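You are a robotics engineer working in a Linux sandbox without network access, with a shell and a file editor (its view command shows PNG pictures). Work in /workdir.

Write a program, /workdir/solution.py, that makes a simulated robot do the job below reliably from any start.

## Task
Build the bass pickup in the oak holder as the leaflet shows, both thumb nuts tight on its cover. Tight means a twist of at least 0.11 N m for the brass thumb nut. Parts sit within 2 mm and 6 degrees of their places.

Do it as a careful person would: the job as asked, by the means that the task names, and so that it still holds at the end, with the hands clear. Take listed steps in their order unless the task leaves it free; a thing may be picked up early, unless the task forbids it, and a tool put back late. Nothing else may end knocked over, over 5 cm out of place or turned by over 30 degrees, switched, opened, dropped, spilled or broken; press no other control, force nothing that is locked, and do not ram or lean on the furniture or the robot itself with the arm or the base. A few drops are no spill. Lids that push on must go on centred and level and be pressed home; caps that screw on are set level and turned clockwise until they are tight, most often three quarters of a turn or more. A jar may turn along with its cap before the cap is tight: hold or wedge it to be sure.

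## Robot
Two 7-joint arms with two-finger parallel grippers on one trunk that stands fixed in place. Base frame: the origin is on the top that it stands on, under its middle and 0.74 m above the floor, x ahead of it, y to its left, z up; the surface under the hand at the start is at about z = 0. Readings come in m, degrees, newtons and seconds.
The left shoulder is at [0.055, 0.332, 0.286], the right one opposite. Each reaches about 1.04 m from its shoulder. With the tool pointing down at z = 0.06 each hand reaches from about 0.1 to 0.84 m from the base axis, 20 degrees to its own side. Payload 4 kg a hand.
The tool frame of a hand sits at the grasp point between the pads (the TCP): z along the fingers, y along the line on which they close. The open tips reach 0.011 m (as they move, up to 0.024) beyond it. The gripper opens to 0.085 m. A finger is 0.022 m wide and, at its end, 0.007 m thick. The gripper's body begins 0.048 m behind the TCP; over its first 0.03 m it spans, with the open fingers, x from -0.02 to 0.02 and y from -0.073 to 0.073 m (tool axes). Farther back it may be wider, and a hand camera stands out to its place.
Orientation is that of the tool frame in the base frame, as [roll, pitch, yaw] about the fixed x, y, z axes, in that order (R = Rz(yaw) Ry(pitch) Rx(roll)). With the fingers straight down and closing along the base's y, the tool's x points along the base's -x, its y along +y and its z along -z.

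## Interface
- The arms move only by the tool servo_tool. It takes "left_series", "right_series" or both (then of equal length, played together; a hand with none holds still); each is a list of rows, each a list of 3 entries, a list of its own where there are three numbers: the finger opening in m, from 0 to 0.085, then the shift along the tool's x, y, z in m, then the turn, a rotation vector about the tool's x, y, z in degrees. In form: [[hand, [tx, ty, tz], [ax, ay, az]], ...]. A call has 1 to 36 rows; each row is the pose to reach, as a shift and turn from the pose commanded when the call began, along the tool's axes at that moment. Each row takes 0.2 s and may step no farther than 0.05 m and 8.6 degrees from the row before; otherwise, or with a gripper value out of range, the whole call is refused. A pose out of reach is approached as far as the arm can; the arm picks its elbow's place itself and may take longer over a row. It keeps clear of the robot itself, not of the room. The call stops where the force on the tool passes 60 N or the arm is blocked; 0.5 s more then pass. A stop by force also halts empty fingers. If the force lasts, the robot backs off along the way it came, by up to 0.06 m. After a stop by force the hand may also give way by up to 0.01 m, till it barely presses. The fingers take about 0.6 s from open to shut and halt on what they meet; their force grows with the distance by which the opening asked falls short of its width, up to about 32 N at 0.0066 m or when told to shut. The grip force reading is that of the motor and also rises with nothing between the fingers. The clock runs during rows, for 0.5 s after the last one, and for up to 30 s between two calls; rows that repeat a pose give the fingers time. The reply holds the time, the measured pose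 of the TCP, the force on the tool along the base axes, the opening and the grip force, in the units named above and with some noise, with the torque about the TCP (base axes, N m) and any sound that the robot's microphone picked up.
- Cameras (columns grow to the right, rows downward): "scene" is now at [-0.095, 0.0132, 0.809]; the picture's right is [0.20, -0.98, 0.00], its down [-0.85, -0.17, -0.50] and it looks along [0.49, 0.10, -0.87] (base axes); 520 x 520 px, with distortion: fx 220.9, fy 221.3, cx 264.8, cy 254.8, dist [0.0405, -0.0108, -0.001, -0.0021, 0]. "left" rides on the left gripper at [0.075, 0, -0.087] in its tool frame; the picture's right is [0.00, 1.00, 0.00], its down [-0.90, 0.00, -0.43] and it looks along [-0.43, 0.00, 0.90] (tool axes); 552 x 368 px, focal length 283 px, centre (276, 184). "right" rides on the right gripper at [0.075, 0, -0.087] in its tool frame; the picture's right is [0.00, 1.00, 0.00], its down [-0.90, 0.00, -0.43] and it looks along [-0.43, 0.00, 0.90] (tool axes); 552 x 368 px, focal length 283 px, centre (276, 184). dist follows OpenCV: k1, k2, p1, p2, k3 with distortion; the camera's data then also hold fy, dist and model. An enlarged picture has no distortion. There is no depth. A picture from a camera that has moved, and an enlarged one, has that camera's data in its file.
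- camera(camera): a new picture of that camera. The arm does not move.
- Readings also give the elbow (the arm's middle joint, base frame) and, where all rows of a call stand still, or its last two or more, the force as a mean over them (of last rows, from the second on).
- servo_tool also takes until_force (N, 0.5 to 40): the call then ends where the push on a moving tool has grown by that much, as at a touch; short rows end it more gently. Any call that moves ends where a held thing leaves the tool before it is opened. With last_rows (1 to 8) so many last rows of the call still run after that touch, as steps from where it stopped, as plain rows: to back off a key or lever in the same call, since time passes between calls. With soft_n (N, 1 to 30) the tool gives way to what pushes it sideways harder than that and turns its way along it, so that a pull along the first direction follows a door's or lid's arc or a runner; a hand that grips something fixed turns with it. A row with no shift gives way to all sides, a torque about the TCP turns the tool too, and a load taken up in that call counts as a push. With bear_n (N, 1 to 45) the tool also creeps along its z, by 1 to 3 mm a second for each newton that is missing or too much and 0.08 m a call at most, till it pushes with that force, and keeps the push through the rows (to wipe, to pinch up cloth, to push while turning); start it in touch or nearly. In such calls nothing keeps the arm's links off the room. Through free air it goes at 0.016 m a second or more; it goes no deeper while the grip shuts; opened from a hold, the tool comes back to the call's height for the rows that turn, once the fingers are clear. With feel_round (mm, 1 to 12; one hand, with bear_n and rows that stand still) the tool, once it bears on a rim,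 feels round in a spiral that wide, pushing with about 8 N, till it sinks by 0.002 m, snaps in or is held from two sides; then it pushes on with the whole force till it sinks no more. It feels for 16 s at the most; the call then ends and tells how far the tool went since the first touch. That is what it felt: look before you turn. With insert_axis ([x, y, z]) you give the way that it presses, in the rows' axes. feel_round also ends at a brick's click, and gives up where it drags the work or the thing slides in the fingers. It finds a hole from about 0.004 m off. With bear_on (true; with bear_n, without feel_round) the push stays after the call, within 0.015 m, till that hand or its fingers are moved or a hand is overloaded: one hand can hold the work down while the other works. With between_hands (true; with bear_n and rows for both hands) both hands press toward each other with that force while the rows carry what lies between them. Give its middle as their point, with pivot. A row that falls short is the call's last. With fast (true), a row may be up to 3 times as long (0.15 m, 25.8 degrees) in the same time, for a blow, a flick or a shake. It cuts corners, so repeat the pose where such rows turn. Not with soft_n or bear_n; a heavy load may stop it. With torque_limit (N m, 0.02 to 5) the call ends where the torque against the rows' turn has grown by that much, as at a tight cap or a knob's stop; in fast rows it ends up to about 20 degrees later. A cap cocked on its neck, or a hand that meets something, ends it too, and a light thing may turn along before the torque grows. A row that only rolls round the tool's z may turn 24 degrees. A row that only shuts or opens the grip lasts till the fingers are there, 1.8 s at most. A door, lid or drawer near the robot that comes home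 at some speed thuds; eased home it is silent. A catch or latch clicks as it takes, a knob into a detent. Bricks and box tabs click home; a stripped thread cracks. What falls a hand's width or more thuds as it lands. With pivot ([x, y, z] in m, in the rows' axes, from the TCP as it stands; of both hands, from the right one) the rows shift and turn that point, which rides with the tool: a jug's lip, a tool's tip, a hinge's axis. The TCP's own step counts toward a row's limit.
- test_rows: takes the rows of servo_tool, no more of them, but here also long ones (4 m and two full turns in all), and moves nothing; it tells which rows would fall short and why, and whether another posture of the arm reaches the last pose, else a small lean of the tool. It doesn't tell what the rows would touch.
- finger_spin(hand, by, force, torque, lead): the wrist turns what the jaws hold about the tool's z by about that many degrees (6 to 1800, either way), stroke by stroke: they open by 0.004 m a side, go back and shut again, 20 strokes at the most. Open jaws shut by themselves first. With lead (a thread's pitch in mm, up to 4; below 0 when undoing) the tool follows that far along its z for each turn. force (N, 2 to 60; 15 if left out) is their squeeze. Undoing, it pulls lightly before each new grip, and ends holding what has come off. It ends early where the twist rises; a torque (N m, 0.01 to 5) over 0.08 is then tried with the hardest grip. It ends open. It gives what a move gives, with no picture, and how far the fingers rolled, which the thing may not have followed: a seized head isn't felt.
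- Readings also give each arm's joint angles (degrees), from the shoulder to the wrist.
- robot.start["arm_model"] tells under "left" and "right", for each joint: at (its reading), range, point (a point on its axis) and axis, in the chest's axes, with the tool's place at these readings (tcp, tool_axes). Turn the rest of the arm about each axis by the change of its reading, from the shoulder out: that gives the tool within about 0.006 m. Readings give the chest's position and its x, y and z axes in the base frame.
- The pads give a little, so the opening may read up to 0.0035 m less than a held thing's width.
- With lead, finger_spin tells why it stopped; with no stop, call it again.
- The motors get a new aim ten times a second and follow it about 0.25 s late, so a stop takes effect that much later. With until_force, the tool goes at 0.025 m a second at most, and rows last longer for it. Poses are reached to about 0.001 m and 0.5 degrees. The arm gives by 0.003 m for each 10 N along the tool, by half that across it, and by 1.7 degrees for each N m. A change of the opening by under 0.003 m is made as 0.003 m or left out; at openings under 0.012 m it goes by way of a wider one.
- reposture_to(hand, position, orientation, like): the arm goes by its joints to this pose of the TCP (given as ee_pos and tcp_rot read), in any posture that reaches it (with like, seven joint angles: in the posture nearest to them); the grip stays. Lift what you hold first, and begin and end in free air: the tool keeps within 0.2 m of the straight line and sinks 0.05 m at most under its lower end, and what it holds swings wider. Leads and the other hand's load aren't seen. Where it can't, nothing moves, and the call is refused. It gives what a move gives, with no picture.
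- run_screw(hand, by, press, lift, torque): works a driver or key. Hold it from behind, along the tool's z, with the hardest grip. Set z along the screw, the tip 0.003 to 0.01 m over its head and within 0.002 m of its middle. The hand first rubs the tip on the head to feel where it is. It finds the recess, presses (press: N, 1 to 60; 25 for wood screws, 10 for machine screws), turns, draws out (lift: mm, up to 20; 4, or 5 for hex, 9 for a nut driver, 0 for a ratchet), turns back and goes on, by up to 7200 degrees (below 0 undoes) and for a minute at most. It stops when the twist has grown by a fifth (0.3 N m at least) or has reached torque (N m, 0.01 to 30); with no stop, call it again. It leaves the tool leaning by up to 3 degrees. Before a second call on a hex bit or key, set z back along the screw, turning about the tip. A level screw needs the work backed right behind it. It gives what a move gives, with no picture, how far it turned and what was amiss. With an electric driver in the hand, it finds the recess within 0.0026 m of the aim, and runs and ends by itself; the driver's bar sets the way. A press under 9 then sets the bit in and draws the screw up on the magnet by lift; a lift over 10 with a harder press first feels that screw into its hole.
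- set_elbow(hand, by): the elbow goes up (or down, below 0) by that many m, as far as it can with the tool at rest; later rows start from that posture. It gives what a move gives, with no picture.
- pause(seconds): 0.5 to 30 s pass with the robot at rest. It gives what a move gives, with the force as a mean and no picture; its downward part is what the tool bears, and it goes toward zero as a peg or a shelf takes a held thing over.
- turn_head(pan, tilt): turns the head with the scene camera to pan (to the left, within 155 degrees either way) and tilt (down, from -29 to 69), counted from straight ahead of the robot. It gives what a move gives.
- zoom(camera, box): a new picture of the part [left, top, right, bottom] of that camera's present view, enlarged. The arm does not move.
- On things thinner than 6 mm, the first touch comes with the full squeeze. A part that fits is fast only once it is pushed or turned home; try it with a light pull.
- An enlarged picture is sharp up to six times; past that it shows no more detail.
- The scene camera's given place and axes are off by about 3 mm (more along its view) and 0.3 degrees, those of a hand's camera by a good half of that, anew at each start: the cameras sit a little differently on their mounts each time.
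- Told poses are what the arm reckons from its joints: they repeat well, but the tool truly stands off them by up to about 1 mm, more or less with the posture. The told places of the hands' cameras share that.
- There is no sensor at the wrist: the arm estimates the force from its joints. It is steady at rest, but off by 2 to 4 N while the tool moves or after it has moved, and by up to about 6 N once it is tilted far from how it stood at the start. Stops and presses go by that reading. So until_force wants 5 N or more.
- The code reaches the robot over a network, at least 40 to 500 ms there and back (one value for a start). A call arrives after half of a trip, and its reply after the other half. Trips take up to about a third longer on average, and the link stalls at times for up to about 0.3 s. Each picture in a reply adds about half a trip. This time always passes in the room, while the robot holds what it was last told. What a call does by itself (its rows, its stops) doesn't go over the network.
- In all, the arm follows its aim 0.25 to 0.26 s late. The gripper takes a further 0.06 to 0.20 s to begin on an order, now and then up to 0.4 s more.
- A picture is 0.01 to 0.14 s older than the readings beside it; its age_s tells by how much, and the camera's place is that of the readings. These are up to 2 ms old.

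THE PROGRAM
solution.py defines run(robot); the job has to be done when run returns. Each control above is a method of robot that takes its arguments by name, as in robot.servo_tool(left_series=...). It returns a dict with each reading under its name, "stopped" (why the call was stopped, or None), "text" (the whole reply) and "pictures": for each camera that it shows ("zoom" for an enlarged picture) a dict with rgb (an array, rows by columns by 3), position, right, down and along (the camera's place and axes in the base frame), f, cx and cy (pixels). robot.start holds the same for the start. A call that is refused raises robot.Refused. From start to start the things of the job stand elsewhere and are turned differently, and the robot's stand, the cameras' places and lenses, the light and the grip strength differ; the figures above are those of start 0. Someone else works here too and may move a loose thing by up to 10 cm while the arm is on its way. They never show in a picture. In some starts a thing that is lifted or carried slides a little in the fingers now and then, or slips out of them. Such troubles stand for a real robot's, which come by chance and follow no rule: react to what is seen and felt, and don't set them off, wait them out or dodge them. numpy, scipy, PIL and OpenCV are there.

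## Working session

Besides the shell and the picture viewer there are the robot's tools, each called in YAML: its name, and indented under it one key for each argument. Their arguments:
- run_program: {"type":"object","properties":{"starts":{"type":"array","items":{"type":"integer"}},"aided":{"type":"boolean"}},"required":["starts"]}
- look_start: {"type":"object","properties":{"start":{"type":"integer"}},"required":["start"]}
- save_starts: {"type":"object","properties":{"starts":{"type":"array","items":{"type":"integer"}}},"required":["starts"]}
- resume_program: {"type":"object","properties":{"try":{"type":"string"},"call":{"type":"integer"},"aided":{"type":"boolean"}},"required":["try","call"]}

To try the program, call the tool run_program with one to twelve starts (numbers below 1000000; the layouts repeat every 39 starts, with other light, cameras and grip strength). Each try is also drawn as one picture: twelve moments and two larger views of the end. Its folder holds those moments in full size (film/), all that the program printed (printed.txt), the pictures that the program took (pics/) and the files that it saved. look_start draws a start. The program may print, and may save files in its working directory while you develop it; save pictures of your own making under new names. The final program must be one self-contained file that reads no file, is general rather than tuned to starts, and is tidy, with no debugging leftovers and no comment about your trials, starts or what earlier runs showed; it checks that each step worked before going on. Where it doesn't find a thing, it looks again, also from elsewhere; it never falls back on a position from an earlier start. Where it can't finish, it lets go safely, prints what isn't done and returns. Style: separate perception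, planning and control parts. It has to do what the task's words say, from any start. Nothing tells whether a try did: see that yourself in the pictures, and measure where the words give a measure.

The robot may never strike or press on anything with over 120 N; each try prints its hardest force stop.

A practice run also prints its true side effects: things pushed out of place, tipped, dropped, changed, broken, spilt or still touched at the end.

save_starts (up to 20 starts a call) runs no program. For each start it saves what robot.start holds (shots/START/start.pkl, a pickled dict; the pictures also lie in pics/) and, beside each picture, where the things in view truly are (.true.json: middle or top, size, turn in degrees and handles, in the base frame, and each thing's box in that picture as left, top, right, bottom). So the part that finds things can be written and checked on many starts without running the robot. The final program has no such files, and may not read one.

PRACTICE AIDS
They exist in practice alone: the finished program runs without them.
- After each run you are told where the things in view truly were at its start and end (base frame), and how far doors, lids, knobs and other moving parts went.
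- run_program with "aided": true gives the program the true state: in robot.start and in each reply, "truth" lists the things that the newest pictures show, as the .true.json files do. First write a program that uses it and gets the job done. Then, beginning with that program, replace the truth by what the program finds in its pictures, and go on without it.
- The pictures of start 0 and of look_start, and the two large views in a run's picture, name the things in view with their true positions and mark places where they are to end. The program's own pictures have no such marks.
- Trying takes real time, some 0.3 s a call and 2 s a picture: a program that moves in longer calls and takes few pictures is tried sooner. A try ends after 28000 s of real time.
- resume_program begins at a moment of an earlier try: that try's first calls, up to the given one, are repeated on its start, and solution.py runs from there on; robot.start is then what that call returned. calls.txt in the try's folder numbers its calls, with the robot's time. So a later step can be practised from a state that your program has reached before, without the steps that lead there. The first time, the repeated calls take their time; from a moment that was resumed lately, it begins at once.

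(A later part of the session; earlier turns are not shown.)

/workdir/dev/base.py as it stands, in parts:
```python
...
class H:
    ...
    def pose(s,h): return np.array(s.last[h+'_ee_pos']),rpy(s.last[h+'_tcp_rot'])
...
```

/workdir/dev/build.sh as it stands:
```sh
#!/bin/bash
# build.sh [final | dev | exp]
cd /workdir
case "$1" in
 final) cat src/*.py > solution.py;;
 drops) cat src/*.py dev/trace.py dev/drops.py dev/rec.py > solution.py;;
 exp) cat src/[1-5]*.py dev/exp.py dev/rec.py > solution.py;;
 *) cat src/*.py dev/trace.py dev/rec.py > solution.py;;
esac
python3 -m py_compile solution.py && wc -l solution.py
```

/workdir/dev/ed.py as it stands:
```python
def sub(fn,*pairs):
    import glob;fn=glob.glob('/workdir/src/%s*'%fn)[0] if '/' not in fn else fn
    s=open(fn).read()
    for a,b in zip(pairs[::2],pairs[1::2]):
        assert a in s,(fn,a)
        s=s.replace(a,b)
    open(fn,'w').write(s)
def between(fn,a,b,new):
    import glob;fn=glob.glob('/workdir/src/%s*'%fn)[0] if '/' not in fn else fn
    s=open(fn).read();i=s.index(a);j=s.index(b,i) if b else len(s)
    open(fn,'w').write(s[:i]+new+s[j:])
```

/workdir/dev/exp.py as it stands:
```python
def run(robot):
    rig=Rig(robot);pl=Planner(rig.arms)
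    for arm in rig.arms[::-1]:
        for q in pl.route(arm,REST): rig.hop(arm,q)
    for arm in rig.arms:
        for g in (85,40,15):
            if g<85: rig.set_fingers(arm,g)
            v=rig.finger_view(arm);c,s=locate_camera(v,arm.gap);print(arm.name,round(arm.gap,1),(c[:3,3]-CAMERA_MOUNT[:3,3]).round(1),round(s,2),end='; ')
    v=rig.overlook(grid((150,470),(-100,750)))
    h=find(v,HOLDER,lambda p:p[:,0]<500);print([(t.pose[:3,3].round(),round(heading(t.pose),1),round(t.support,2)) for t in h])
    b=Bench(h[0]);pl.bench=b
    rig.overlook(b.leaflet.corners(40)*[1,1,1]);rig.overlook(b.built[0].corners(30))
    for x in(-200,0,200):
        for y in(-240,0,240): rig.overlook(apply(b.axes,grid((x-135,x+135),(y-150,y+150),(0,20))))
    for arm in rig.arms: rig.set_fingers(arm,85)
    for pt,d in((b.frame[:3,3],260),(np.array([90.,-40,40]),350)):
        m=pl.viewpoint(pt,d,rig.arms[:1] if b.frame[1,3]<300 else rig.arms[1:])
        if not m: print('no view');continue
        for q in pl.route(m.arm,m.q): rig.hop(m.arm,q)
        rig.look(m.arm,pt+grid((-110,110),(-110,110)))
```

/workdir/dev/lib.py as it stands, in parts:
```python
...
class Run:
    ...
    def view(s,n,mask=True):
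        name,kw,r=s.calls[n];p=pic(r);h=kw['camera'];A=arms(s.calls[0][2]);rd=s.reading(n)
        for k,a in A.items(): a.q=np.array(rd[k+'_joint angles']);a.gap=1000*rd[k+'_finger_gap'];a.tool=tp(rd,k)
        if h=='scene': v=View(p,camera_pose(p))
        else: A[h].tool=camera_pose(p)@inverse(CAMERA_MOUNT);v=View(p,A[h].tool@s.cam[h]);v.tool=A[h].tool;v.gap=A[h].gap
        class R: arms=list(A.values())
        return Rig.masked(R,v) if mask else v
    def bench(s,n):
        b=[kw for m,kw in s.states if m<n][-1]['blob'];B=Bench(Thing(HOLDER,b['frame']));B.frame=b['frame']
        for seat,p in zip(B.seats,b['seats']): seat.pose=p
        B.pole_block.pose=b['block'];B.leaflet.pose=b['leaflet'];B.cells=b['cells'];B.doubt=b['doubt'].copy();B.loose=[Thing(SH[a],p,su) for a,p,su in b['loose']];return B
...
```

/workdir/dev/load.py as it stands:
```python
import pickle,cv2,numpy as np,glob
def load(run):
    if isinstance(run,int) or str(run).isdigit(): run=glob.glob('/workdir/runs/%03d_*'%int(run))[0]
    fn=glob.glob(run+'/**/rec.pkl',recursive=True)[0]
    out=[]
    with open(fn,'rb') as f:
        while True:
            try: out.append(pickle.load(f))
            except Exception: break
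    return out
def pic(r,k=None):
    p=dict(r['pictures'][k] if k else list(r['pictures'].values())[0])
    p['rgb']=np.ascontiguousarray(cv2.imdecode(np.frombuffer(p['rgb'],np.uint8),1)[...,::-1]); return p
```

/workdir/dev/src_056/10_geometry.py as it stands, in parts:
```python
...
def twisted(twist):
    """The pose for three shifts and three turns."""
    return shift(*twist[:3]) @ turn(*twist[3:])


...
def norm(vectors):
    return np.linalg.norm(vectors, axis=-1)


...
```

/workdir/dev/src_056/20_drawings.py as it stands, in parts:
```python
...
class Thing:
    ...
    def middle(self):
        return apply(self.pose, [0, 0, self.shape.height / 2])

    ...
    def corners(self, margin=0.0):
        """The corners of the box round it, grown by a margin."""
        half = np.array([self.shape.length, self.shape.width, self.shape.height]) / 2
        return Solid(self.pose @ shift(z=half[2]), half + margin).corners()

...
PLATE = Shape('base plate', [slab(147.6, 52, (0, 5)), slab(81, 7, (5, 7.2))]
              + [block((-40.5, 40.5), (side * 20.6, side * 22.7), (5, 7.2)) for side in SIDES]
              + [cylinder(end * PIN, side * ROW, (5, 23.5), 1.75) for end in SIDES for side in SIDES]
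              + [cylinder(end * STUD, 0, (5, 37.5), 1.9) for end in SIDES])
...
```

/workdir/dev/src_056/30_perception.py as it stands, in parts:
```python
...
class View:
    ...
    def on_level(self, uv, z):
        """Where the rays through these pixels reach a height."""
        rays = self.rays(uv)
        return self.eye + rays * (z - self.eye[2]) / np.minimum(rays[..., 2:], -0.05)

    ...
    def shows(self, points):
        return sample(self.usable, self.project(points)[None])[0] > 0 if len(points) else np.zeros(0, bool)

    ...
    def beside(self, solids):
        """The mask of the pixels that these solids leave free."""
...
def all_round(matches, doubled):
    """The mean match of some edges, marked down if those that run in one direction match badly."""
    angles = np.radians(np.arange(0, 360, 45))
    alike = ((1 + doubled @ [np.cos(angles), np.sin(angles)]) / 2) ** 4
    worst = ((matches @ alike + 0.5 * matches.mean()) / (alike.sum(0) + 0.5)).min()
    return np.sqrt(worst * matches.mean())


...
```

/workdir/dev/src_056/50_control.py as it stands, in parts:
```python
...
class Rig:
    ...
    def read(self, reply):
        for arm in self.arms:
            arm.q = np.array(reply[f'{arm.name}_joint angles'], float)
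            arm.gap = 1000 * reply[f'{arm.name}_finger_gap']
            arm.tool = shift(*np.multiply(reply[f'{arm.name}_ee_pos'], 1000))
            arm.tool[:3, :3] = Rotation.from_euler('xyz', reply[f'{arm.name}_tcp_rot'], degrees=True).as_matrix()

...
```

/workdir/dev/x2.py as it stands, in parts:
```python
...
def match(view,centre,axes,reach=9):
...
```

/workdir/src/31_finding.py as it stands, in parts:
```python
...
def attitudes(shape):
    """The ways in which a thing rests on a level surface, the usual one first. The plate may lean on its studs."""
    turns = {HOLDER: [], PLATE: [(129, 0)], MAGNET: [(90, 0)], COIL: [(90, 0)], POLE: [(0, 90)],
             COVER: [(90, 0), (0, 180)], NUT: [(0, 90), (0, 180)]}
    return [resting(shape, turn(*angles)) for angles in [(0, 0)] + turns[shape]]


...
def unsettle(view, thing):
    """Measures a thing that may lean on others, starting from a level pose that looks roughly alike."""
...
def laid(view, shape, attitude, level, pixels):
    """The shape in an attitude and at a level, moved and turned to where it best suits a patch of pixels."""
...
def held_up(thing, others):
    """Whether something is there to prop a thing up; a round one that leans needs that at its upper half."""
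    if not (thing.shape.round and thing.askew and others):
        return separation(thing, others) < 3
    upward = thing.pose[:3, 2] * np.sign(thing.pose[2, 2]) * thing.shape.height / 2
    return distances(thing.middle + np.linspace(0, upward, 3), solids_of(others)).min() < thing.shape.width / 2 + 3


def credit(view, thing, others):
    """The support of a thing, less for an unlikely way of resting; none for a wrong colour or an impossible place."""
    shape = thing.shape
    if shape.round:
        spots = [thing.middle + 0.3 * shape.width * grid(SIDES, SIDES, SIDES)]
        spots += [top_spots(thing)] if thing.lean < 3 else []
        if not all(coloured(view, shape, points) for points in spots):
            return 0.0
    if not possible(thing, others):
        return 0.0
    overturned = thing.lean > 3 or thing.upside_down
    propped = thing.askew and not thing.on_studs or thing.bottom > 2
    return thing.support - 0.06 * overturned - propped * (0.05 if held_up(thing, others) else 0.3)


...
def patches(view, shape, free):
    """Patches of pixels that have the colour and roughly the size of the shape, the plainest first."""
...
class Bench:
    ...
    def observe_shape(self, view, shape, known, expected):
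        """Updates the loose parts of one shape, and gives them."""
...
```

```bash
cd /workdir && cat src/41_planner.py | tail -c +29001; cat dev/seen.py dev/lib.py
```

```text
[2, 2] < (-0.5 if tool[2, 3] < 95 else -0.15)]
        rooms = hand_room(tools, gap, solids_of(self.bench.things)) if tools else []
        return [Move(tool, gap, 0, held, True) for tool, room in zip(tools, rooms) if room > 3]

    def setting_down(self, arm):
        """A move that leaves the held part, upright if it can be, where it is easily taken to its seat or stood up.
        A long part that is held on its edge or its head is leaned so far that it settles the right way up."""
        held, spare = arm.held, None
        seat = next((seat for seat in self.bench.seats if seat.pose is None), None)
        seat = seat if seat and seat.shape is held.shape else None
        upright, *others = attitudes(held.shape)
        if not held.shape.round:
            others.insert(0, resting(held.shape, turn(y=-60) if held.pose[2, 2] > 0.5 else turn(x=45)))
        for attitude in [upright] + [rest @ turn(z=spin) for rest in others for spin in (0, 180)]:
            lying = held.shape.round and attitude is not upright
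            for spot in itertools.islice(self.free_spots(arm), 14):
                moves = self.leavings(arm, spot, attitude)
                handy = [move for move in moves if not lying or self.choose([held.moved(move.tool)], self.arms)]
                move = self.best(arm, handy)
                if move and (lying or self.choose([held.moved(move.tool)], self.arms, seat)):
                    return move
                spare = spare or self.best(arm, moves)
            if spare:
                self.bench.failures.append(held.moved(spare.tool).middle)
                return spare
        return None

    @staticmethod
    def straight_down(arm):
        """The move that leaves the held part right under the hand."""
        tool = raised(arm.aim, -arm.held.moved(arm.aim).bottom)
        return Move(tool, arm.gap + RELEASE + 2, 0, arm=arm, q=arm.q)

    def viewpoint(self, point, distance, arms, azimuths=range(0, 360, 30), slants=(-15, 10, -38, 35)):
        """A move that puts a hand's camera at a distance from a point on the bench, with a clear line of sight."""
        moves = []
        for azimuth, slant in itertools.product(azimuths, slants):
            camera = shift(*point) @ turn(z=azimuth) @ DOWN @ turn(y=slant) @ turn(z=90) @ shift(z=-distance)
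            if distances(np.linspace(camera[:3, 3], point, 12)[:-1], self.bench.fixtures).min() > 5:
                tool = camera @ turn(x=-8) @ inverse(CAMERA_MOUNT)
                moves.append(Move(tool, WIDE_OPEN, abs(slant + 15) / 12, hover=0))
        return next(filter(None, (self.best(arm, moves) for arm in arms)), None)


exec(open('/workdir/dev/lib.py').read())
# seen.py scale run:call,call ...  : replays observe on those pictures and draws the loose things afterwards, truth in red
ims=[];k=float(sys.argv[1])
for a in sys.argv[2:]:
    r,ns=a.split(':');R=Run(r)
    for n in map(int,ns.split(',')):
        B=R.bench(max(n,R.states[0][0]+1));v=R.view(n);m=v.usable.copy();b4=list(B.loose);B.observe(v);v.usable=m
        im=draw(v,[t for t in B.loose if v.shows(t.middle[None])[0]],k=k,gain=.6);cv2.putText(im,f'{r}:{n}',(5,15),0,.5,(255,0,0),1);ims.append(im)
        for t in R.calls[n][2].get('truth',[]): cv2.circle(im,tuple((v.project(np.array(t['centre'])*1000)*k).clip(-999,9999).astype(int).tolist()),3,(255,0,0),-1)
        print(r,n,'gone',[(t.shape.name,t.middle.round().tolist()) for t in b4 if t not in B.loose],'new',[(t.shape.name,t.middle.round().tolist(),round(t.lean),round(float(t.support),2)) for t in B.loose if t not in b4])
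sheet('pics/s0.png',ims,3 if k<1.3 else 2)
import glob as _g,sys,pickle,time
sys.path.insert(0,'/workdir/dev')
from load import *
for _f in sorted(_g.glob('/workdir/'+__import__('os').environ.get('SRC','src')+'/*.py')): exec(compile(open(_f).read(),_f,'exec'))
np.set_printoptions(precision=1,suppress=True,linewidth=170)
def arms(st):
    chest=shift(*np.multiply(st['chest position'],1000)); chest[:3,:3]=np.array(st['chest axes']).T
    return {h:Arm(h,st['arm_model'][h],chest) for h in('left','right')}
def tp(r,h):
    T=shift(*np.multiply(r[h+'_ee_pos'],1000));T[:3,:3]=Rotation.from_euler('xyz',r[h+'_tcp_rot'],degrees=True).as_matrix();return T
def draw(view,things,blockers=(),gain=.75,k=1,mask=True):
    im=np.clip((view.rgb/255.)**gain*255,0,255).astype('u1').copy()
    if mask: im[view.usable==0]=(im[view.usable==0]*[.75,.75,1]).astype('u1')
    im=cv2.resize(im,None,fx=k,fy=k,interpolation=cv2.INTER_CUBIC)
    for t in things:
        e=view.edges(t.shape,t.pose,blockers)
        for u in view.project(apply(t.pose,e[:,0]))*k:
            if abs(u).max()<5000: cv2.circle(im,tuple(((u-.5)*16).astype(int).tolist()),12,(0,255,0),-1,cv2.LINE_AA,4)
        u=view.project(t.middle)*k
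        if abs(u).max()<5000: cv2.putText(im,'%s %.2f'%(t.shape.name[-5:],t.support),(int(u[0])+8,int(u[1])-8),0,.4,(255,255,0),1)
    return im
def sheet(fn,ims,cols):
    ims=list(ims);h=max(i.shape[0] for i in ims);w=max(i.shape[1] for i in ims)
    ims=[np.pad(i,((0,h-i.shape[0]),(0,w-i.shape[1]),(0,0))) for i in ims]
    while len(ims)%cols: ims.append(ims[0]*0)
    cv2.imwrite(fn,np.vstack([np.hstack(ims[i:i+cols]) for i in range(0,len(ims),cols)])[...,::-1])
def tw(P): return np.r_[P[:3,3],rotation_vector(P)]
SH={s.name:s for s in list(KIT)+[HOLDER,POLE_BLOCK]}
class Run:
    def __init__(s,name):
        s.L=load(name if '/' in name else 'runs/'+name.replace('_','_start'));s.calls={n:(name,kw,r) for n,name,kw,r,t in s.L if not name.startswith('note')}
        s.states=[(n,kw) for n,name,kw,r,t in s.L if name=='note:state'];s.fits=[(n,kw) for n,name,kw,r,t in s.L if name=='note:fit']
        s.cam={h:a[0] for h,a in s.states[0][1]['blob']['arms'].items()} if s.states else {'left':CAMERA_MOUNT,'right':CAMERA_MOUNT}
    def reading(s,n):
        while 'left_ee_pos' not in s.calls[n][2]: n-=1
        return s.calls[n][2]
    def view(s,n,mask=True):
        name,kw,r=s.calls[n];p=pic(r);h=kw['camera'];A=arms(s.calls[0][2]);rd=s.reading(n)
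        for k,a in A.items(): a.q=np.array(rd[k+'_joint angles']);a.gap=1000*rd[k+'_finger_gap'];a.tool=tp(rd,k)
        if h=='scene': v=View(p,camera_pose(p))
        else: A[h].tool=camera_pose(p)@inverse(CAMERA_MOUNT);v=View(p,A[h].tool@s.cam[h]);v.tool=A[h].tool;v.gap=A[h].gap
        class R: arms=list(A.values())
        return Rig.masked(R,v) if mask else v
    def bench(s,n):
        b=[kw for m,kw in s.states if m<n][-1]['blob'];B=Bench(Thing(HOLDER,b['frame']));B.frame=b['frame']
        for seat,p in zip(B.seats,b['seats']): seat.pose=p
        B.pole_block.pose=b['block'];B.leaflet.pose=b['leaflet'];B.cells=b['cells'];B.doubt=b['doubt'].copy();B.loose=[Thing(SH[a],p,su) for a,p,su in b['loose']];return B
    def truth(s,n,name=''):
        return [(t['name'],np.round(np.array(t['centre'])*1000,1).tolist(),t.get('turn'),t.get('tilt')) for t in s.calls[n][2].get('truth',[]) if name in t['name']]
def crop(im,uv,k=2,w=276,h=184):
    x,y=int(np.clip(uv[0]-w/2,0,im.shape[1]-w)),int(np.clip(uv[1]-h/2,0,im.shape[0]-h));return im[y:y+h,x:x+w]
```

```bash
cd /workdir && export OMP_NUM_THREADS=1 OPENBLAS_NUM_THREADS=1 && grep -n "on_studs" -A4 src/20_drawings.py src/10_geometry.py | head -30; dev/lg.sh 052_139 0 40 170 | head -50; python3 dev/seen.py 0.72 052_139:30 052_136:28 050_123:26
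```

```text
src/20_drawings.py:94:    def on_studs(self):
src/20_drawings.py-95-        """Whether it is the base plate, face down and propped up by its own studs."""
src/20_drawings.py-96-        return self.shape is PLATE and self.upside_down
src/20_drawings.py-97-
src/20_drawings.py-98-    @property
  13 observe gone [] new ['base plate@[153.3,-109.6,13.7] h78 up-0.64 s0.65','magnet@[254.3,-22.9,3.3] h108 up1.00 s0.67']
  14 observe gone [] new ['coil@[211.7,97.4,7.0] h65 up1.00 s0.62','thumb nut@[151.1,86.7,6.0] h0 up1.00 s0.69','pole@[119.3,134.5,9.5] h0 up1.00 s0.71','pole@[268.0,85.9
  15 observe gone [] new ['pole@[326.3,356.0,9.5] h-0 up1.00 s1.02']
  16 observe gone [] new ['cover@[410.7,-220.0,12.0] h173 up1.00 s0.78']
  17 observe gone [] new ['magnet@[469.6,73.7,3.3] h132 up1.00 s0.87','thumb nut@[430.6,231.6,6.0] h-0 up1.00 s0.72','pole@[421.6,63.8,9.5] h-0 up1.00 s0.80','pole@[406.9
  18 observe gone [] new ['coil@[384.8,296.4,7.0] h89 up1.00 s0.71','pole@[386.3,395.4,9.5] h-0 up1.00 s0.84','pole@[448.8,347.2,9.5] h-0 up1.00 s0.80']
  24 look_at [[337.2,76.9,0.0],250] -> view
  24 register s0.67 d=[0.0,3.1,1.1,-0.0,-0.0,0.3]
  24 survey [334.2,76.9,1.1,0.0,-0.0,90.1] leaflet 0.87 block 0.45 {'base plate': 1,'cover': 1,'coil': 2,'magnet': 2,'thumb nut': 2,'pole': 10}
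  24 fetching [base plate@[150.3,-109.6,13.7] h78 up-0.64 s0.65,Move(left [178.8,-91.2,70.3] tilt0 yaw-90 gap0 c1.1 stroke [-74.  14.])]
  30 fetching [base plate@[150.3,-109.6,13.7] h78 up-0.64 s0.65,Move(left [178.8,-91.2,70.3] tilt0 yaw-90 gap0 c0.0 stroke [-74.  14.])]
  32 lower -0.6 err [-0.1  0.1] z 41.5
  34 drag [base plate@[76.3,-95.9,13.7] h78 up-0.64 s0.65,Move(left [178.8,-91.2,70.3] tilt0 yaw-90 gap0 c0.0 stroke [-74.  14.])] -> None
  34 attempt == base plate open
  38 look_at [[113.4,-102.8,27.7],210] -> view
  38 observe gone ['base plate@[76.3,-95.9,13.7] h78 up-0.64 s0.65'] new ['base plate@[141.3,-107.9,19.2] h78 up1.00 s0.63']
  38 attempt == base plate open
  38 fetching [base plate@[141.3,-107.9,19.2] h78 up1.00 s0.63,Move(left [141.3,-107.9,20.9] tilt0 yaw-102 gap68 c2.6)]
  40 fetching [base plate@[141.3,-108.1,19.2] h78 up1.00 s0.69,Move(left [141.3,-108.1,20.9] tilt0 yaw-102 gap68 c2.4)]
052_139 30 gone [] new [('pole', [123.0, -170.0, 9.0], 55, 0.64)]
052_136 28 gone [] new []
050_123 26 gone [('pole', [217.0, 5.0, 5.0])] new []
```

View /workdir/pics/s0.png

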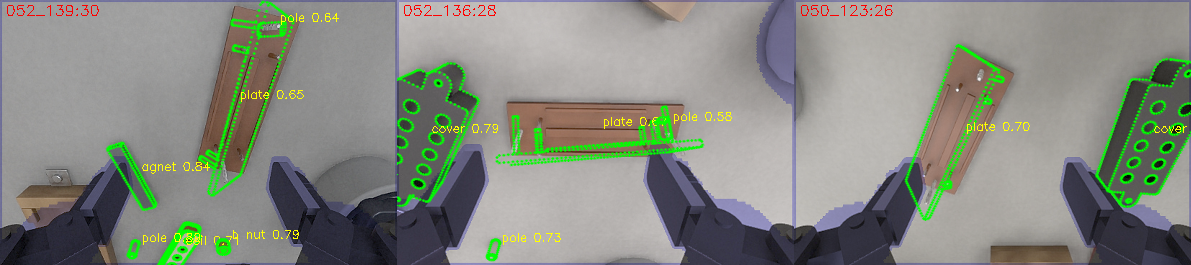

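```bash
cd /workdir && grep -l "base plate@[^']*up-0\.[5-7]" runs/*/log.txt | wc -l; for f in $(grep -l "base plate@[^']*up-0\.[5-7]" runs/*/log.txt); do echo $f $(grep "observe.*new.*base plate@[^']*up-0\.[5-7]" $f | sed -E "s/^ *([0-9]+) .*new.*(base plate@[^']*up-0\.[5-7][^']*).*/\1 \2;/" | head -4); done | cut -c1-200 | sed 's/runs.//; s/.log.txt//' | awk '$2>24' | head -30; cat src/30_perception.py | sed -n 95,233p
```

```text
22
        if len(edges):
            reach = 1 + 0.5 * self.scale(thing.middle)
            edges = edges[self.crossings(*self.trace(thing.pose, edges), reach)[1].max(1) > 0.5]
        ends = self.project(apply(thing.pose, edges[:, :1] + np.array([[-1.7], [1.7]]) * edges[:, 1:]))
        cv2.polylines(self.usable, list(ends.astype('i4')), False, 0, int(3 + self.scale(thing.middle)))

    def edges(self, shape, pose, blockers=()):
        """The edge samples of a shape, in its own frame, that are neither hidden nor seen end on."""
        back = inverse(pose)
        eye = apply(back, self.eye)
        edges = shape.edges(eye)
        sight = unit(eye - edges[:, 0])
        path = edges[:, 0] + SIGHT_STEPS[:, None, None] * sight
        clear = distances(path, shape.solids + [solid.moved(back) for solid in blockers]).min((0, 2)) > -0.15
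        return edges[clear & (abs((sight * edges[:, 1]).sum(1)) < 0.95)]

    def trace(self, pose, edges):
        """Pixels of edge samples, their normals in the picture, and these at twice the angle."""
        uv = self.project(apply(pose, edges[:, 0]))
        x, y = unit(self.project(apply(pose, edges[:, 0] + 0.1 * edges[:, 1])) - uv).T
        return uv, np.c_[y, -x], np.c_[y * y - x * x, -2 * x * y]

    def crossings(self, uv, normals, doubled, reach):
        """Offsets and strengths of the picture's edges that run alongside the samples."""
        steps = about(reach + 1.5, 0.75)
        places = uv[:, None] + steps[:, None] * normals[:, None]
        tensor = sample(self.tensor, places)
        along = np.maximum((tensor * doubled[:, None]).sum(-1), 0)
        before, at, after = (np.sqrt(along[:, k:len(steps) - 2 + k]) for k in range(3))
        offsets = steps[1:-1] + 0.375 * (before - after) / np.minimum(before - 2 * at + after, -1e-9)
        peak = (at > before) & (at >= after) & (sample(self.usable, places[:, 1:-1]) > 0)
        strengths = along / (norm(tensor) + sample(self.grain, uv[:, None]) + 1e-9)
        return np.where(peak, offsets, 0), peak * strengths[:, 1:-1]


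def scan(view, shape, poses, shifts, step, blockers=()):
    """Tries each pose at each shift, a step apart, and gives the one that best suits the picture's edges."""
    blur = max(0.7, 0.45 * step * view.scale(poses[0][:3, 3]))
    span = view.project(Thing(shape, poses[0]).middle + shifts)
    margin = 0.7 * (shape.length + shape.height) * view.scale(poses[0][:3, 3]) + 3 * blur
    (left, top), (right, bottom) = np.clip([span.min(0) - margin, span.max(0) + margin], 0, None).astype(int)
    window = np.s_[top:bottom, left:right]
    if not view.usable[window].any():
        return poses[len(poses) // 2]
    field = blurred(view.field[window] * view.usable[window][..., None], blur)
    scores = np.zeros((len(poses), len(shifts)))
    for score, pose in zip(scores, poses):
        edges = view.edges(shape, pose, blockers)
        edges = edges[(middles(min(len(edges), 90)) * len(edges)).astype(int)]
        if len(edges):
            doubled = view.trace(pose, edges)[2]
            places = view.project(apply(pose, edges[:, 0]) + shifts[:, None]) - (left, top)
            weights = (((1 + doubled @ doubled.T) / 2) ** 4).sum(1) ** -0.6  # edges in a rare direction count more
            score[:] = np.einsum('ijk,jk,j->i', sample(field, places), doubled, weights) / weights.sum()
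    which, where = np.unravel_index(scores.argmax(), scores.shape)
    return shift(*shifts[where]) @ poses[which]


def all_round(matches, doubled):
    """The mean match of some edges, marked down if those that run in one direction match badly."""
    angles = np.radians(np.arange(0, 360, 45))
    alike = ((1 + doubled @ [np.cos(angles), np.sin(angles)]) / 2) ** 4
    worst = ((matches @ alike + 0.5 * matches.mean()) / (alike.sum(0) + 0.5)).min()
    return np.sqrt(worst * matches.mean())


def fit(view, shape, pose, spread, reach, blockers=(), least=0.6):
    """The thing moved onto the picture's edges that lie within reach. The spread tells how far it may be
    off, as shifts along and turns about its own axes; its support suffers if under the least share of it shows."""
    scale = view.scale(pose[:3, 3])
    fine, noise = max(0.7, 0.2 * scale), max(1.0, 0.3 * scale)
    prior = np.diag(1 / np.maximum(spread, 1e-3) ** 2)
    twist, unhidden = np.zeros(6), view.edges(shape, pose, blockers)
    for wide in np.geomspace(max(reach * scale, 3 * fine), 3 * fine, 3):
        now = pose @ twisted(twist)
        edges = unhidden[view.shows(apply(now, unhidden[:, 0]))]
        if len(edges) < 12:
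            return Thing(shape, pose, 0.0)
        uv, normals, doubled = view.trace(now, edges)
        offsets, strengths = view.crossings(uv, normals, doubled, wide)
        slopes = np.transpose([((view.project(apply(pose @ twisted(twist + nudge), edges[:, 0])) - uv) * normals).sum(1)
                               for nudge in 0.1 * np.eye(6)]) / 0.1
        step = np.zeros(6)
        for width in np.geomspace(wide / 2, max(wide / 5, fine), 5):
            match = strengths * np.exp(-0.5 * ((offsets - (slopes @ step)[:, None]) / width) ** 2)
            weights = match / (match.sum(1, keepdims=True) + 0.3) / noise ** 2
            step = np.linalg.solve(slopes.T * weights.sum(1) @ slopes + prior,
                                   slopes.T @ (weights * offsets).sum(1) - prior @ twist)
        twist += step
    shown = min(1, len(edges) / (least * len(unhidden)))
    crispness = shape.crispness * (0.8 if Thing(shape, pose).on_edge else 1)  # on its edge, its ends hardly show
    return Thing(shape, pose @ twisted(twist), shown * all_round(match.max(1), doubled) / crispness)


def shadings(axis, blur):
    """Patterns of brightness in a window round a pole, whose axis has its z along the line of sight: the window's
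    weights, orthonormal patterns of the surroundings and of the pole, and bands along the thirds of its side."""
    axis = axis * (1 if axis[2] < 0 else -1)
    spots = (about(WINDOW, TEXEL) + 1j * about(WINDOW, TEXEL)[:, None]) * np.exp(-1j * np.arctan2(axis[1], axis[0]))
    along, across = spots.real, spots.imag
    radius, half = POLE.width / 2, (POLE.height / 2 - 0.3) * np.hypot(*axis[:2])
    bulge = -axis[2] * np.sqrt(np.maximum(radius ** 2 - across ** 2, 0))
    body = np.clip(0.5 + np.array([radius - abs(across), half + bulge - abs(along)]) / TEXEL, 0, 1).prod(0)
    end = body * np.clip(0.5 + (along - half + bulge) / TEXEL, 0, 1)
    stripes = [np.maximum(0, 1 - abs(across - middle) / 1.2) for middle in np.linspace(-6.6, 6.6, 12)]
    ground = [shade * slope for shade in (1, blurred(body, 3.5 / TEXEL)) for slope in (1 + 0 * along, along, across)]
    own = [(body - end) * pattern for pattern in stripes[2:-2] + [along]] + [end, end * along]
    patterns = np.dstack(ground + [blurred(np.dstack(stripes[2:-2] + own), blur / TEXEL)])
    roots = np.sqrt(np.clip(3 - ndimage.distance_transform_edt(body < 0.5) * TEXEL / 2, 0, 1)).reshape(-1, 1)
    basis = roots * np.linalg.qr(roots * patterns.reshape(len(roots), -1))[0]
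    thirds = [abs(along - axis[2] * 0.8 * radius - k * 0.55 * half) < 0.2 * half + 0.8 for k in (-1, 0, 1)]
    bands = np.transpose([(third * stripe).ravel() for third in thirds for stripe in stripes])
    return [part.astype('f4') for part in (roots[:, 0] ** 2, *np.hsplit(basis, [-len(own)]), bands / bands.sum(0))]


def gleam(view, pole, reach, turns):
    """Measures a pole on its side, whose outline is faint, by its shading: a light ridge from end to end.
    Its support is the share of the contrast round it that this explains."""
    ray = unit(pole.middle - view.eye)
    right = unit(np.cross(view.pose[:3, 1], ray))
    frame = np.array([right, np.cross(ray, right), ray])
    steps, size = about(WINDOW + reach, TEXEL), len(about(WINDOW, TEXEL))
    patch = sample(view.tints[..., 0], view.project(pole.middle + np.dstack(np.meshgrid(steps, steps)) @ frame[:2]))
    windows = np.lib.stride_tricks.sliding_window_view((patch - np.median(patch)).clip(-0.45, 0.8), (size, size))
    count, windows = len(windows), windows.reshape(-1, size * size)
    squares, blur, supports = windows ** 2 + 0.025 ** 2, max(0.65, 1.4 / view.scale(pole.middle)), []
    for angle in turns:
        weights, ground, own, bands = shadings(frame @ pole.tipped(z=angle)[:3, 2], blur)
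        left, middle, right = np.split((windows @ bands).reshape(-1, 3, 12), [3, 9], 2)
        ridge = (middle.max(2) - np.maximum(left.min(2), right.min(2))).min(1)
        contrast = norm(windows @ own) + 1e-6
        share = contrast ** 2 / (squares @ weights - norm(windows @ ground) ** 2)
        supports.append(share * np.clip(0.4 * ridge * np.sqrt(weights.sum()) / contrast, 0, 1))
    which, row, column = np.unravel_index(np.argmax(supports), (len(turns), count, count))
    middle = pole.middle + TEXEL * (np.array([column, row]) - count // 2) @ frame[:2]
    pose = shift(*view.on_level(view.project(middle), pole.middle[2]) - pole.middle) @ pole.tipped(z=turns[which])
    return Thing(POLE, pose, np.max(supports) * view.shows(apply(pose, grid(zs=(2.5, 9.5, 16.5)))).any())
```

```bash
cd /workdir && grep -n "crispness" src/*.py | cut -c1-170; sed -n 60,125p src/20_drawings.py; cat > dev/studs.py <<'EOF'
exec(open('/workdir/dev/lib.py').read())
for r in sys.argv[1:]:
    R=Run(r);B=R.bench(R.states[0][0]+1)
    t=[x for x in R.calls[0][2].get('truth',[]) if 'base plate' in x['name']]
    first=[n for n in sorted(R.calls) if R.calls[n][0]=='zoom'][:18]
    plate=[x for x in B.loose if x.shape is PLATE]
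    if not plate: continue
    out=[]
    for n in first:
        if n<10 or R.calls[n][1]['camera']!='scene' and n<24: continue
        v=R.view(n)
        if not v.shows(plate[0].corners(3)).all(): continue
        free=v.beside([])
        for px in patches(v,PLATE,free):
            if norm(v.on_level(px.mean(0),3)-plate[0].middle*[1,1,0])<40:
                a=laid(v,PLATE,np.eye(4),0,px);b=laid(v,PLATE,attitudes(PLATE)[1],0,px);c=unsettle(v,b)
                out.append(f"{n}{R.calls[n][1]['camera'][0]} {a.support:.2f}/{b.support:.2f}/{c.support:.2f}");break
        if len(out)>=3: break
    print(r,'STUDS' if plate[0].on_studs else 'flat ',out)
EOF
export OMP_NUM_THREADS=1 OPENBLAS_NUM_THREADS=1; (python3 dev/studs.py $(ls -d runs/052_start* | sed 's/runs.//; s/start//') > /tmp/a.txt 2>&1 &  python3 dev/studs.py $(ls -d runs/050_start* | sed 's/runs.//; s/start//') > /tmp/b.txt 2>&1; wait); cat /tmp/a.txt /tmp/b.txt
```

```text
src/20_drawings.py:33:    Its crispness tells how well its edges stand out in a picture."""
src/20_drawings.py:35:    def __init__(self, name, solids, holes=(), crispness=1.0):
src/20_drawings.py:36:        self.name, self.solids, self.holes, self.crispness = name, list(solids), list(holes), crispness
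src/20_drawings.py:145:                  for end in SIDES for side in SIDES], crispness=0.6)
src/20_drawings.py:150:MAGNET = Shape('magnet', [slab(86.8, 15, (0, 6.5))], crispness=0.8)
src/20_drawings.py:154:             + [cylinder(end * PIN, 0, (0, 14), 2.1) for end in SIDES], crispness=0.9)
src/20_drawings.py:155:POLE = Shape('pole', [cylinder(0, 0, (1, 18), 4.7), cylinder(0, 0, (0, 19), 3.9)], crispness=0.6)
src/30_perception.py:185:    crispness = shape.crispness * (0.8 if Thing(shape, pose).on_edge else 1)  # on its edge, its ends hardly show
src/30_perception.py:186:    return Thing(shape, pose @ twisted(twist), shown * all_round(match.max(1), doubled) / crispness)
    pose: np.ndarray
    support: float = 1.0  # the share of its edges that was found in the picture

    @property
    def solids(self):
        return [solid.moved(self.pose) for solid in self.shape.solids]

    @property
    def middle(self):
        return apply(self.pose, [0, 0, self.shape.height / 2])

    @property
    def bottom(self):
        return self.outline()[:, 2].min()

    @property
    def top(self):
        return self.outline()[:, 2].max()

    @property
    def lean(self):
        """The angle between its z axis and the vertical."""
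        return np.degrees(np.arccos(min(1, abs(self.pose[2, 2]))))

    @property
    def askew(self):
        """Whether it rests neither on its underside nor on its side."""
        return 3 < self.lean < 87

    @property
    def upside_down(self):
        return self.pose[2, 2] < -0.4

    @property
    def on_studs(self):
        """Whether it is the base plate, face down and propped up by its own studs."""
        return self.shape is PLATE and self.upside_down

    @property
    def on_edge(self):
        """Whether it is a long thing that has rolled onto its side."""
        return abs(self.pose[2, 1]) > abs(self.pose[2, 2]) and not self.shape.round

    @property
    def breadth(self):
        """Its size from side to side, as it lies or as it is held."""
        return self.shape.height if self.on_edge else self.shape.width

    def moved(self, pose):
        return Thing(self.shape, pose @ self.pose, self.support)

    def corners(self, margin=0.0):
        """The corners of the box round it, grown by a margin."""
        half = np.array([self.shape.length, self.shape.width, self.shape.height]) / 2
        return Solid(self.pose @ shift(z=half[2]), half + margin).corners()

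    def outline(self):
        """Points along its rims."""
        return apply(self.pose, self.shape.rims[:, 0])

    def tipped(self, x=0.0, y=0.0, z=0.0):
        """Its pose after a turn about its middle."""
        return shift(*self.middle) @ turn(x, y, z) @ shift(*-self.middle) @ self.pose


def solids_of(things):
052_127 flat  ['13s 0.56/0.51/0.52', '16s 0.56/0.56/0.52', '30l 0.71/0.41/0.49']
052_128 flat  ['10s 0.37/0.73/0.73', '14s 0.60/0.59/0.65', '17s 0.57/0.62/0.53']
052_129 flat  ['13s 0.61/0.65/0.67', '26r 0.70/0.37/0.47']
052_130 flat  ['11s 0.45/0.71/0.66', '16s 0.58/0.53/0.54', '19s 0.58/0.48/0.50']
052_131 flat  ['13s 0.61/0.38/0.41', '16s 0.59/0.37/0.39', '29l 0.69/0.40/0.47']
052_132 flat  ['16s 0.55/0.24/0.35', '31l 0.68/0.41/0.47']
052_133 STUDS ['13s 0.57/0.74/0.62', '31l 0.51/0.16/0.26', '33l 0.69/0.39/0.75']
052_134 flat  ['11s 0.38/0.72/0.84', '16s 0.60/0.62/0.62']
052_135 STUDS ['13s 0.59/0.73/0.72', '16s 0.56/0.71/0.71', '40l 0.50/0.25/0.30']
052_136 STUDS ['12s 0.57/0.67/0.58', '36l 0.67/0.22/0.27']
052_138 flat  ['15s 0.59/0.45/0.66', '32l 0.66/0.41/0.78']
052_139 STUDS ['13s 0.57/0.65/0.57', '38l 0.62/0.24/0.24']
050_109 STUDS ['12s 0.55/0.70/0.77', '15s 0.55/0.67/0.75', '28l 0.62/0.54/0.52']
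050_117 flat  ['27r 0.69/0.36/0.75']
050_118 STUDS ['14s 0.45/0.64/0.64', '32l 0.66/0.29/0.27', '34l 0.70/0.26/0.30']
050_119 flat  ['11s 0.44/0.38/0.41', '16s 0.52/0.34/0.37', '19s 0.50/0.30/0.37']
050_120 flat  ['13s 0.47/0.22/0.20', '14s 0.47/0.22/0.22', '26r 0.66/0.20/0.33']
050_121 flat  ['13s 0.59/0.65/0.65', '16s 0.58/0.64/0.64']
050_122 flat  ['12s 0.57/0.37/0.30', '15s 0.56/0.41/0.32', '29l 0.69/0.36/0.75']
050_123 STUDS ['13s 0.60/0.66/0.69', '16s 0.56/0.69/0.69', '34r 0.57/0.34/0.28']
050_124 STUDS ['13s 0.58/0.66/0.69', '16s 0.55/0.74/0.74', '26r 0.61/0.28/0.25']
050_125 flat  []
050_126 flat  ['14s 0.54/0.27/0.47', '30l 0.72/0.26/0.27']
```

```bash
cd /workdir && python3 - <<'EOF'
exec(open('/workdir/dev/ed.py').read())
sub('30',"""    shown = min(1, len(edges) / (least * len(unhidden)))
    crispness = shape.crispness * (0.8 if Thing(shape, pose).on_edge else 1)  # on its edge, its ends hardly show
    return Thing(shape, pose @ twisted(twist), shown * all_round(match.max(1), doubled) / crispness)
""","""    shown = min(1, len(edges) / (least * len(unhidden)))
    return Thing(shape, pose @ twisted(twist), shown * all_round(match.max(1), doubled) / Thing(shape, pose).crispness)
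""")
sub('20',"""    def moved(self, pose):
        return Thing(self.shape, pose @ self.pose, self.support)
""","""    @property
    def crispness(self):
        \"\"\"On its edge, its ends hardly show; on its studs, the plate hides its faint ribs.\"\"\"
        return 0.8 if self.on_studs else self.shape.crispness * (0.8 if self.on_edge else 1)

    def moved(self, pose):
        return Thing(self.shape, pose @ self.pose, self.support)
""")
EOF
export OMP_NUM_THREADS=1 OPENBLAS_NUM_THREADS=1; (python3 dev/studs.py 052_133 052_135 052_136 052_139 052_128 052_134 > /tmp/a.txt 2>&1 &  python3 dev/studs.py 050_109 050_118 050_123 050_124 052_130 > /tmp/b.txt 2>&1; wait); cat /tmp/a.txt /tmp/b.txt; awk 'length>120' src/*.py; dev/build.sh dev
```

```text
052_133 STUDS ['13s 0.57/0.74/0.77', '31l 0.51/0.16/0.32', '33l 0.69/0.39/0.94']
052_135 STUDS ['13s 0.59/0.73/0.72', '16s 0.56/0.71/0.71', '40l 0.50/0.25/0.30']
052_136 STUDS ['12s 0.57/0.67/0.58', '36l 0.67/0.22/0.33']
052_139 STUDS ['13s 0.57/0.65/0.71', '38l 0.62/0.24/0.30']
052_128 flat  ['10s 0.37/0.73/0.91', '14s 0.60/0.59/0.65', '17s 0.57/0.62/0.66']
052_134 flat  ['11s 0.38/0.72/1.05', '16s 0.60/0.62/0.77']
050_109 STUDS ['12s 0.55/0.70/0.77', '15s 0.55/0.67/0.75', '28l 0.62/0.54/0.52']
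050_118 STUDS ['14s 0.45/0.64/0.80', '32l 0.66/0.29/0.27', '34l 0.70/0.26/0.38']
050_123 STUDS ['13s 0.60/0.66/0.69', '16s 0.56/0.69/0.69', '34r 0.57/0.34/0.28']
050_124 STUDS ['13s 0.58/0.66/0.69', '16s 0.55/0.74/0.74', '26r 0.61/0.28/0.31']
052_130 flat  ['11s 0.45/0.71/0.82', '16s 0.58/0.53/0.67', '19s 0.58/0.48/0.62']
2496 solution.py
```

```bash
cd /workdir && sed -n 140,170p src/20_drawings.py
```

```text
SIDES = (-1, 1)
ROW, PIN, STUD = 12.0, 46.0, 64.0  # places of the coils' rows, their pins and the studs, from the middle
POLE_PLACES = (-36.0, -18.0, 0.0, 18.0, 36.0)

SCREWS = [cylinder(end * 100.5, 0, (3, 5.5), 5) for end in SIDES]
HOLDER = Shape('holder', [slab(178.4, 75, (0, 16)), slab(221, 23, (0, 3))] + SCREWS
               + [block((end * 74.7, end * 89.2), (-37.5, 37.5), (16, 20.8)) for end in SIDES]
               + [block((end * 52.6, end * 74.2), (side * 27, side * 37.5), (16, 20.8))
                  for end in SIDES for side in SIDES], crispness=0.6)
PLATE = Shape('base plate', [slab(147.6, 52, (0, 5)), slab(81, 7, (5, 7.2))]
              + [block((-40.5, 40.5), (side * 20.6, side * 22.7), (5, 7.2)) for side in SIDES]
              + [cylinder(end * PIN, side * ROW, (5, 23.5), 1.75) for end in SIDES for side in SIDES]
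              + [cylinder(end * STUD, 0, (5, 37.5), 1.9) for end in SIDES])
MAGNET = Shape('magnet', [slab(86.8, 15, (0, 6.5))], crispness=0.8)
COIL = Shape('coil', [slab(102, 23, (0, 2.25), 6.5), slab(99.4, 20.6, (2.25, 11.75), 5.5),
                      slab(102, 23, (11.75, 14), 6.5)],
             [cylinder(x, 0, (0, 14), 4.85) for x in POLE_PLACES]
             + [cylinder(end * PIN, 0, (0, 14), 2.1) for end in SIDES], crispness=0.9)
POLE = Shape('pole', [cylinder(0, 0, (1, 18), 4.7), cylinder(0, 0, (0, 19), 3.9)], crispness=0.6)
COVER = Shape('cover', [slab(107.7, 52.3, (0, 24), 3.2), slab(144.5, 17.8, (0, 24), 8.5)],
              [cylinder(x, side * ROW, (22, 24), 5.35) for x in POLE_PLACES for side in SIDES]
              + [cylinder(end * STUD, 0, (0, 24), 2.25) for end in SIDES] + [slab(104, 48.6, (0, 22), 1.5)])
NUT = Shape('thumb nut', [cylinder(0, 0, (3, 12), 7.75), cylinder(0, 0, (0, 4), 6.3)], [cylinder(0, 0, (0, 12), 2.25)])
KIT = {PLATE: 1, COVER: 1, COIL: 2, MAGNET: 2, NUT: 2, POLE: 10}

POLE_BLOCK = Shape('pole block', [slab(152, 68, (0, 11))],
                   [cylinder(30 * k, side * 17, (0, 11), 5) for k in range(-2, 3) for side in SIDES])
LEAFLET_LEAN = shift(z=5.6) @ turn(x=-59)
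LEAFLET = Shape('leaflet', [block((-210, 210), (-300, 0), (-1, 0)).moved(LEAFLET_LEAN)])
```

```bash
cd /workdir && python3 - <<'EOF'
exec(open('/workdir/dev/ed.py').read())
sub('20',"""        \"\"\"On its edge, its ends hardly show; on its studs, the plate hides its faint ribs.\"\"\"
        return 0.8 if self.on_studs else self.shape.crispness * (0.8 if self.on_edge else 1)
""","""        \"\"\"How well its outline stands out; on its edge, its ends hardly show.\"\"\"
        return self.shape.crispness * (0.8 if self.on_edge and not self.on_studs else 1)
""")
sub('31',"""    return thing.support - 0.06 * overturned - propped * (0.05 if held_up(thing, others) else 0.3)
""","""    return thing.support - 0.06 * (overturned + thing.on_studs) - propped * (0.05 if held_up(thing, others) else 0.3)
""")
EOF
cat > dev/studs2.py <<'EOF'
exec(open('/workdir/dev/lib.py').read())
for r in sys.argv[1:]:
    R=Run(r);B=R.bench(R.states[0][0]+1);B.loose=[]
    for n in [n for n in sorted(R.calls) if R.calls[n][0]=='zoom' and R.calls[n][1]['camera']=='scene' and n<24][-9:]:
        v=R.view(n);B.observe_shape(v,PLATE,[B.pole_block],[t for t in B.loose if v.shows(t.corners(3)).all()])
    print(r,[(t.middle.round().tolist(),round(t.pose[2,2],2),round(float(t.support),2)) for t in B.loose])
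EOF
export OMP_NUM_THREADS=1 OPENBLAS_NUM_THREADS=1; (python3 dev/studs2.py 052_133 052_135 052_136 052_139 052_128 052_134 052_129 052_138 > /tmp/a.txt 2>&1 &  python3 dev/studs2.py 050_109 050_118 050_123 050_124 052_130 050_121 050_125 050_120 > /tmp/b.txt 2>&1; wait); cat /tmp/a.txt /tmp/b.txt; awk 'length>120' src/*.py; python3 - <<'EOF'
exec(open('/workdir/dev/lib.py').read())
t=Thing(PLATE,attitudes(PLATE)[1]);print(type(t.on_studs),type(t.lean>3 or t.upside_down), (t.lean>3 or t.upside_down)+t.on_studs)
EOF
```

```text
052_133 [([142.0, -148.0, 19.0], np.float64(1.0), 0.57)]
052_135 [([192.0, -51.0, 20.0], np.float64(1.0), 0.57)]
052_136 [([167.0, -170.0, 17.0], np.float64(1.0), 0.57)]
052_139 [([145.0, -108.0, 19.0], np.float64(1.0), 0.57)]
052_128 [([189.0, 0.0, 19.0], np.float64(1.0), 0.57)]
052_134 [([138.0, 12.0, 19.0], np.float64(1.0), 0.6), ([331.0, 65.0, 13.0], np.float64(-0.89), 0.4)]
052_129 [([164.0, 116.0, 19.0], np.float64(1.0), 0.61)]
052_138 [([117.0, -106.0, 19.0], np.float64(1.0), 0.6)]
050_109 [([215.0, -93.0, 19.0], np.float64(1.0), 0.55)]
050_118 [([125.0, -81.0, 19.0], np.float64(1.0), 0.6)]
050_123 [([185.0, -47.0, 19.0], np.float64(1.0), 0.56)]
050_124 [([238.0, 74.0, 19.0], np.float64(1.0), 0.56)]
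052_130 [([318.0, 61.0, 14.0], np.float64(-0.9), 0.6), ([410.0, -165.0, 19.0], np.float64(1.0), 0.58)]
050_121 [([186.0, 226.0, 17.0], np.float64(1.0), 0.58)]
050_125 [([257.0, 317.0, 19.0], np.float64(1.0), 0.55)]
050_120 [([135.0, 53.0, 19.0], np.float64(1.0), 0.57)]
<class 'numpy.bool'> <class 'numpy.bool'> True
```

```bash
cd /workdir && python3 - <<'EOF'
exec(open('/workdir/dev/ed.py').read())
sub('31',"""    overturned = thing.lean > 3 or thing.upside_down
    propped = thing.askew and not thing.on_studs or thing.bottom > 2
    return thing.support - 0.06 * (overturned + thing.on_studs) - propped * (0.05 if held_up(thing, others) else 0.3)
""","""    overturned = 0.12 if thing.on_studs else 0.06 * (thing.lean > 3 or thing.upside_down)
    propped = thing.askew and not thing.on_studs or thing.bottom > 2
    return thing.support - overturned - propped * (0.05 if held_up(thing, others) else 0.3)
""")
EOF
awk 'length>120' src/*.py; rm -rf dev/src_059; cp -r src dev/src_059; dev/build.sh dev
```

```text
2496 solution.py
```

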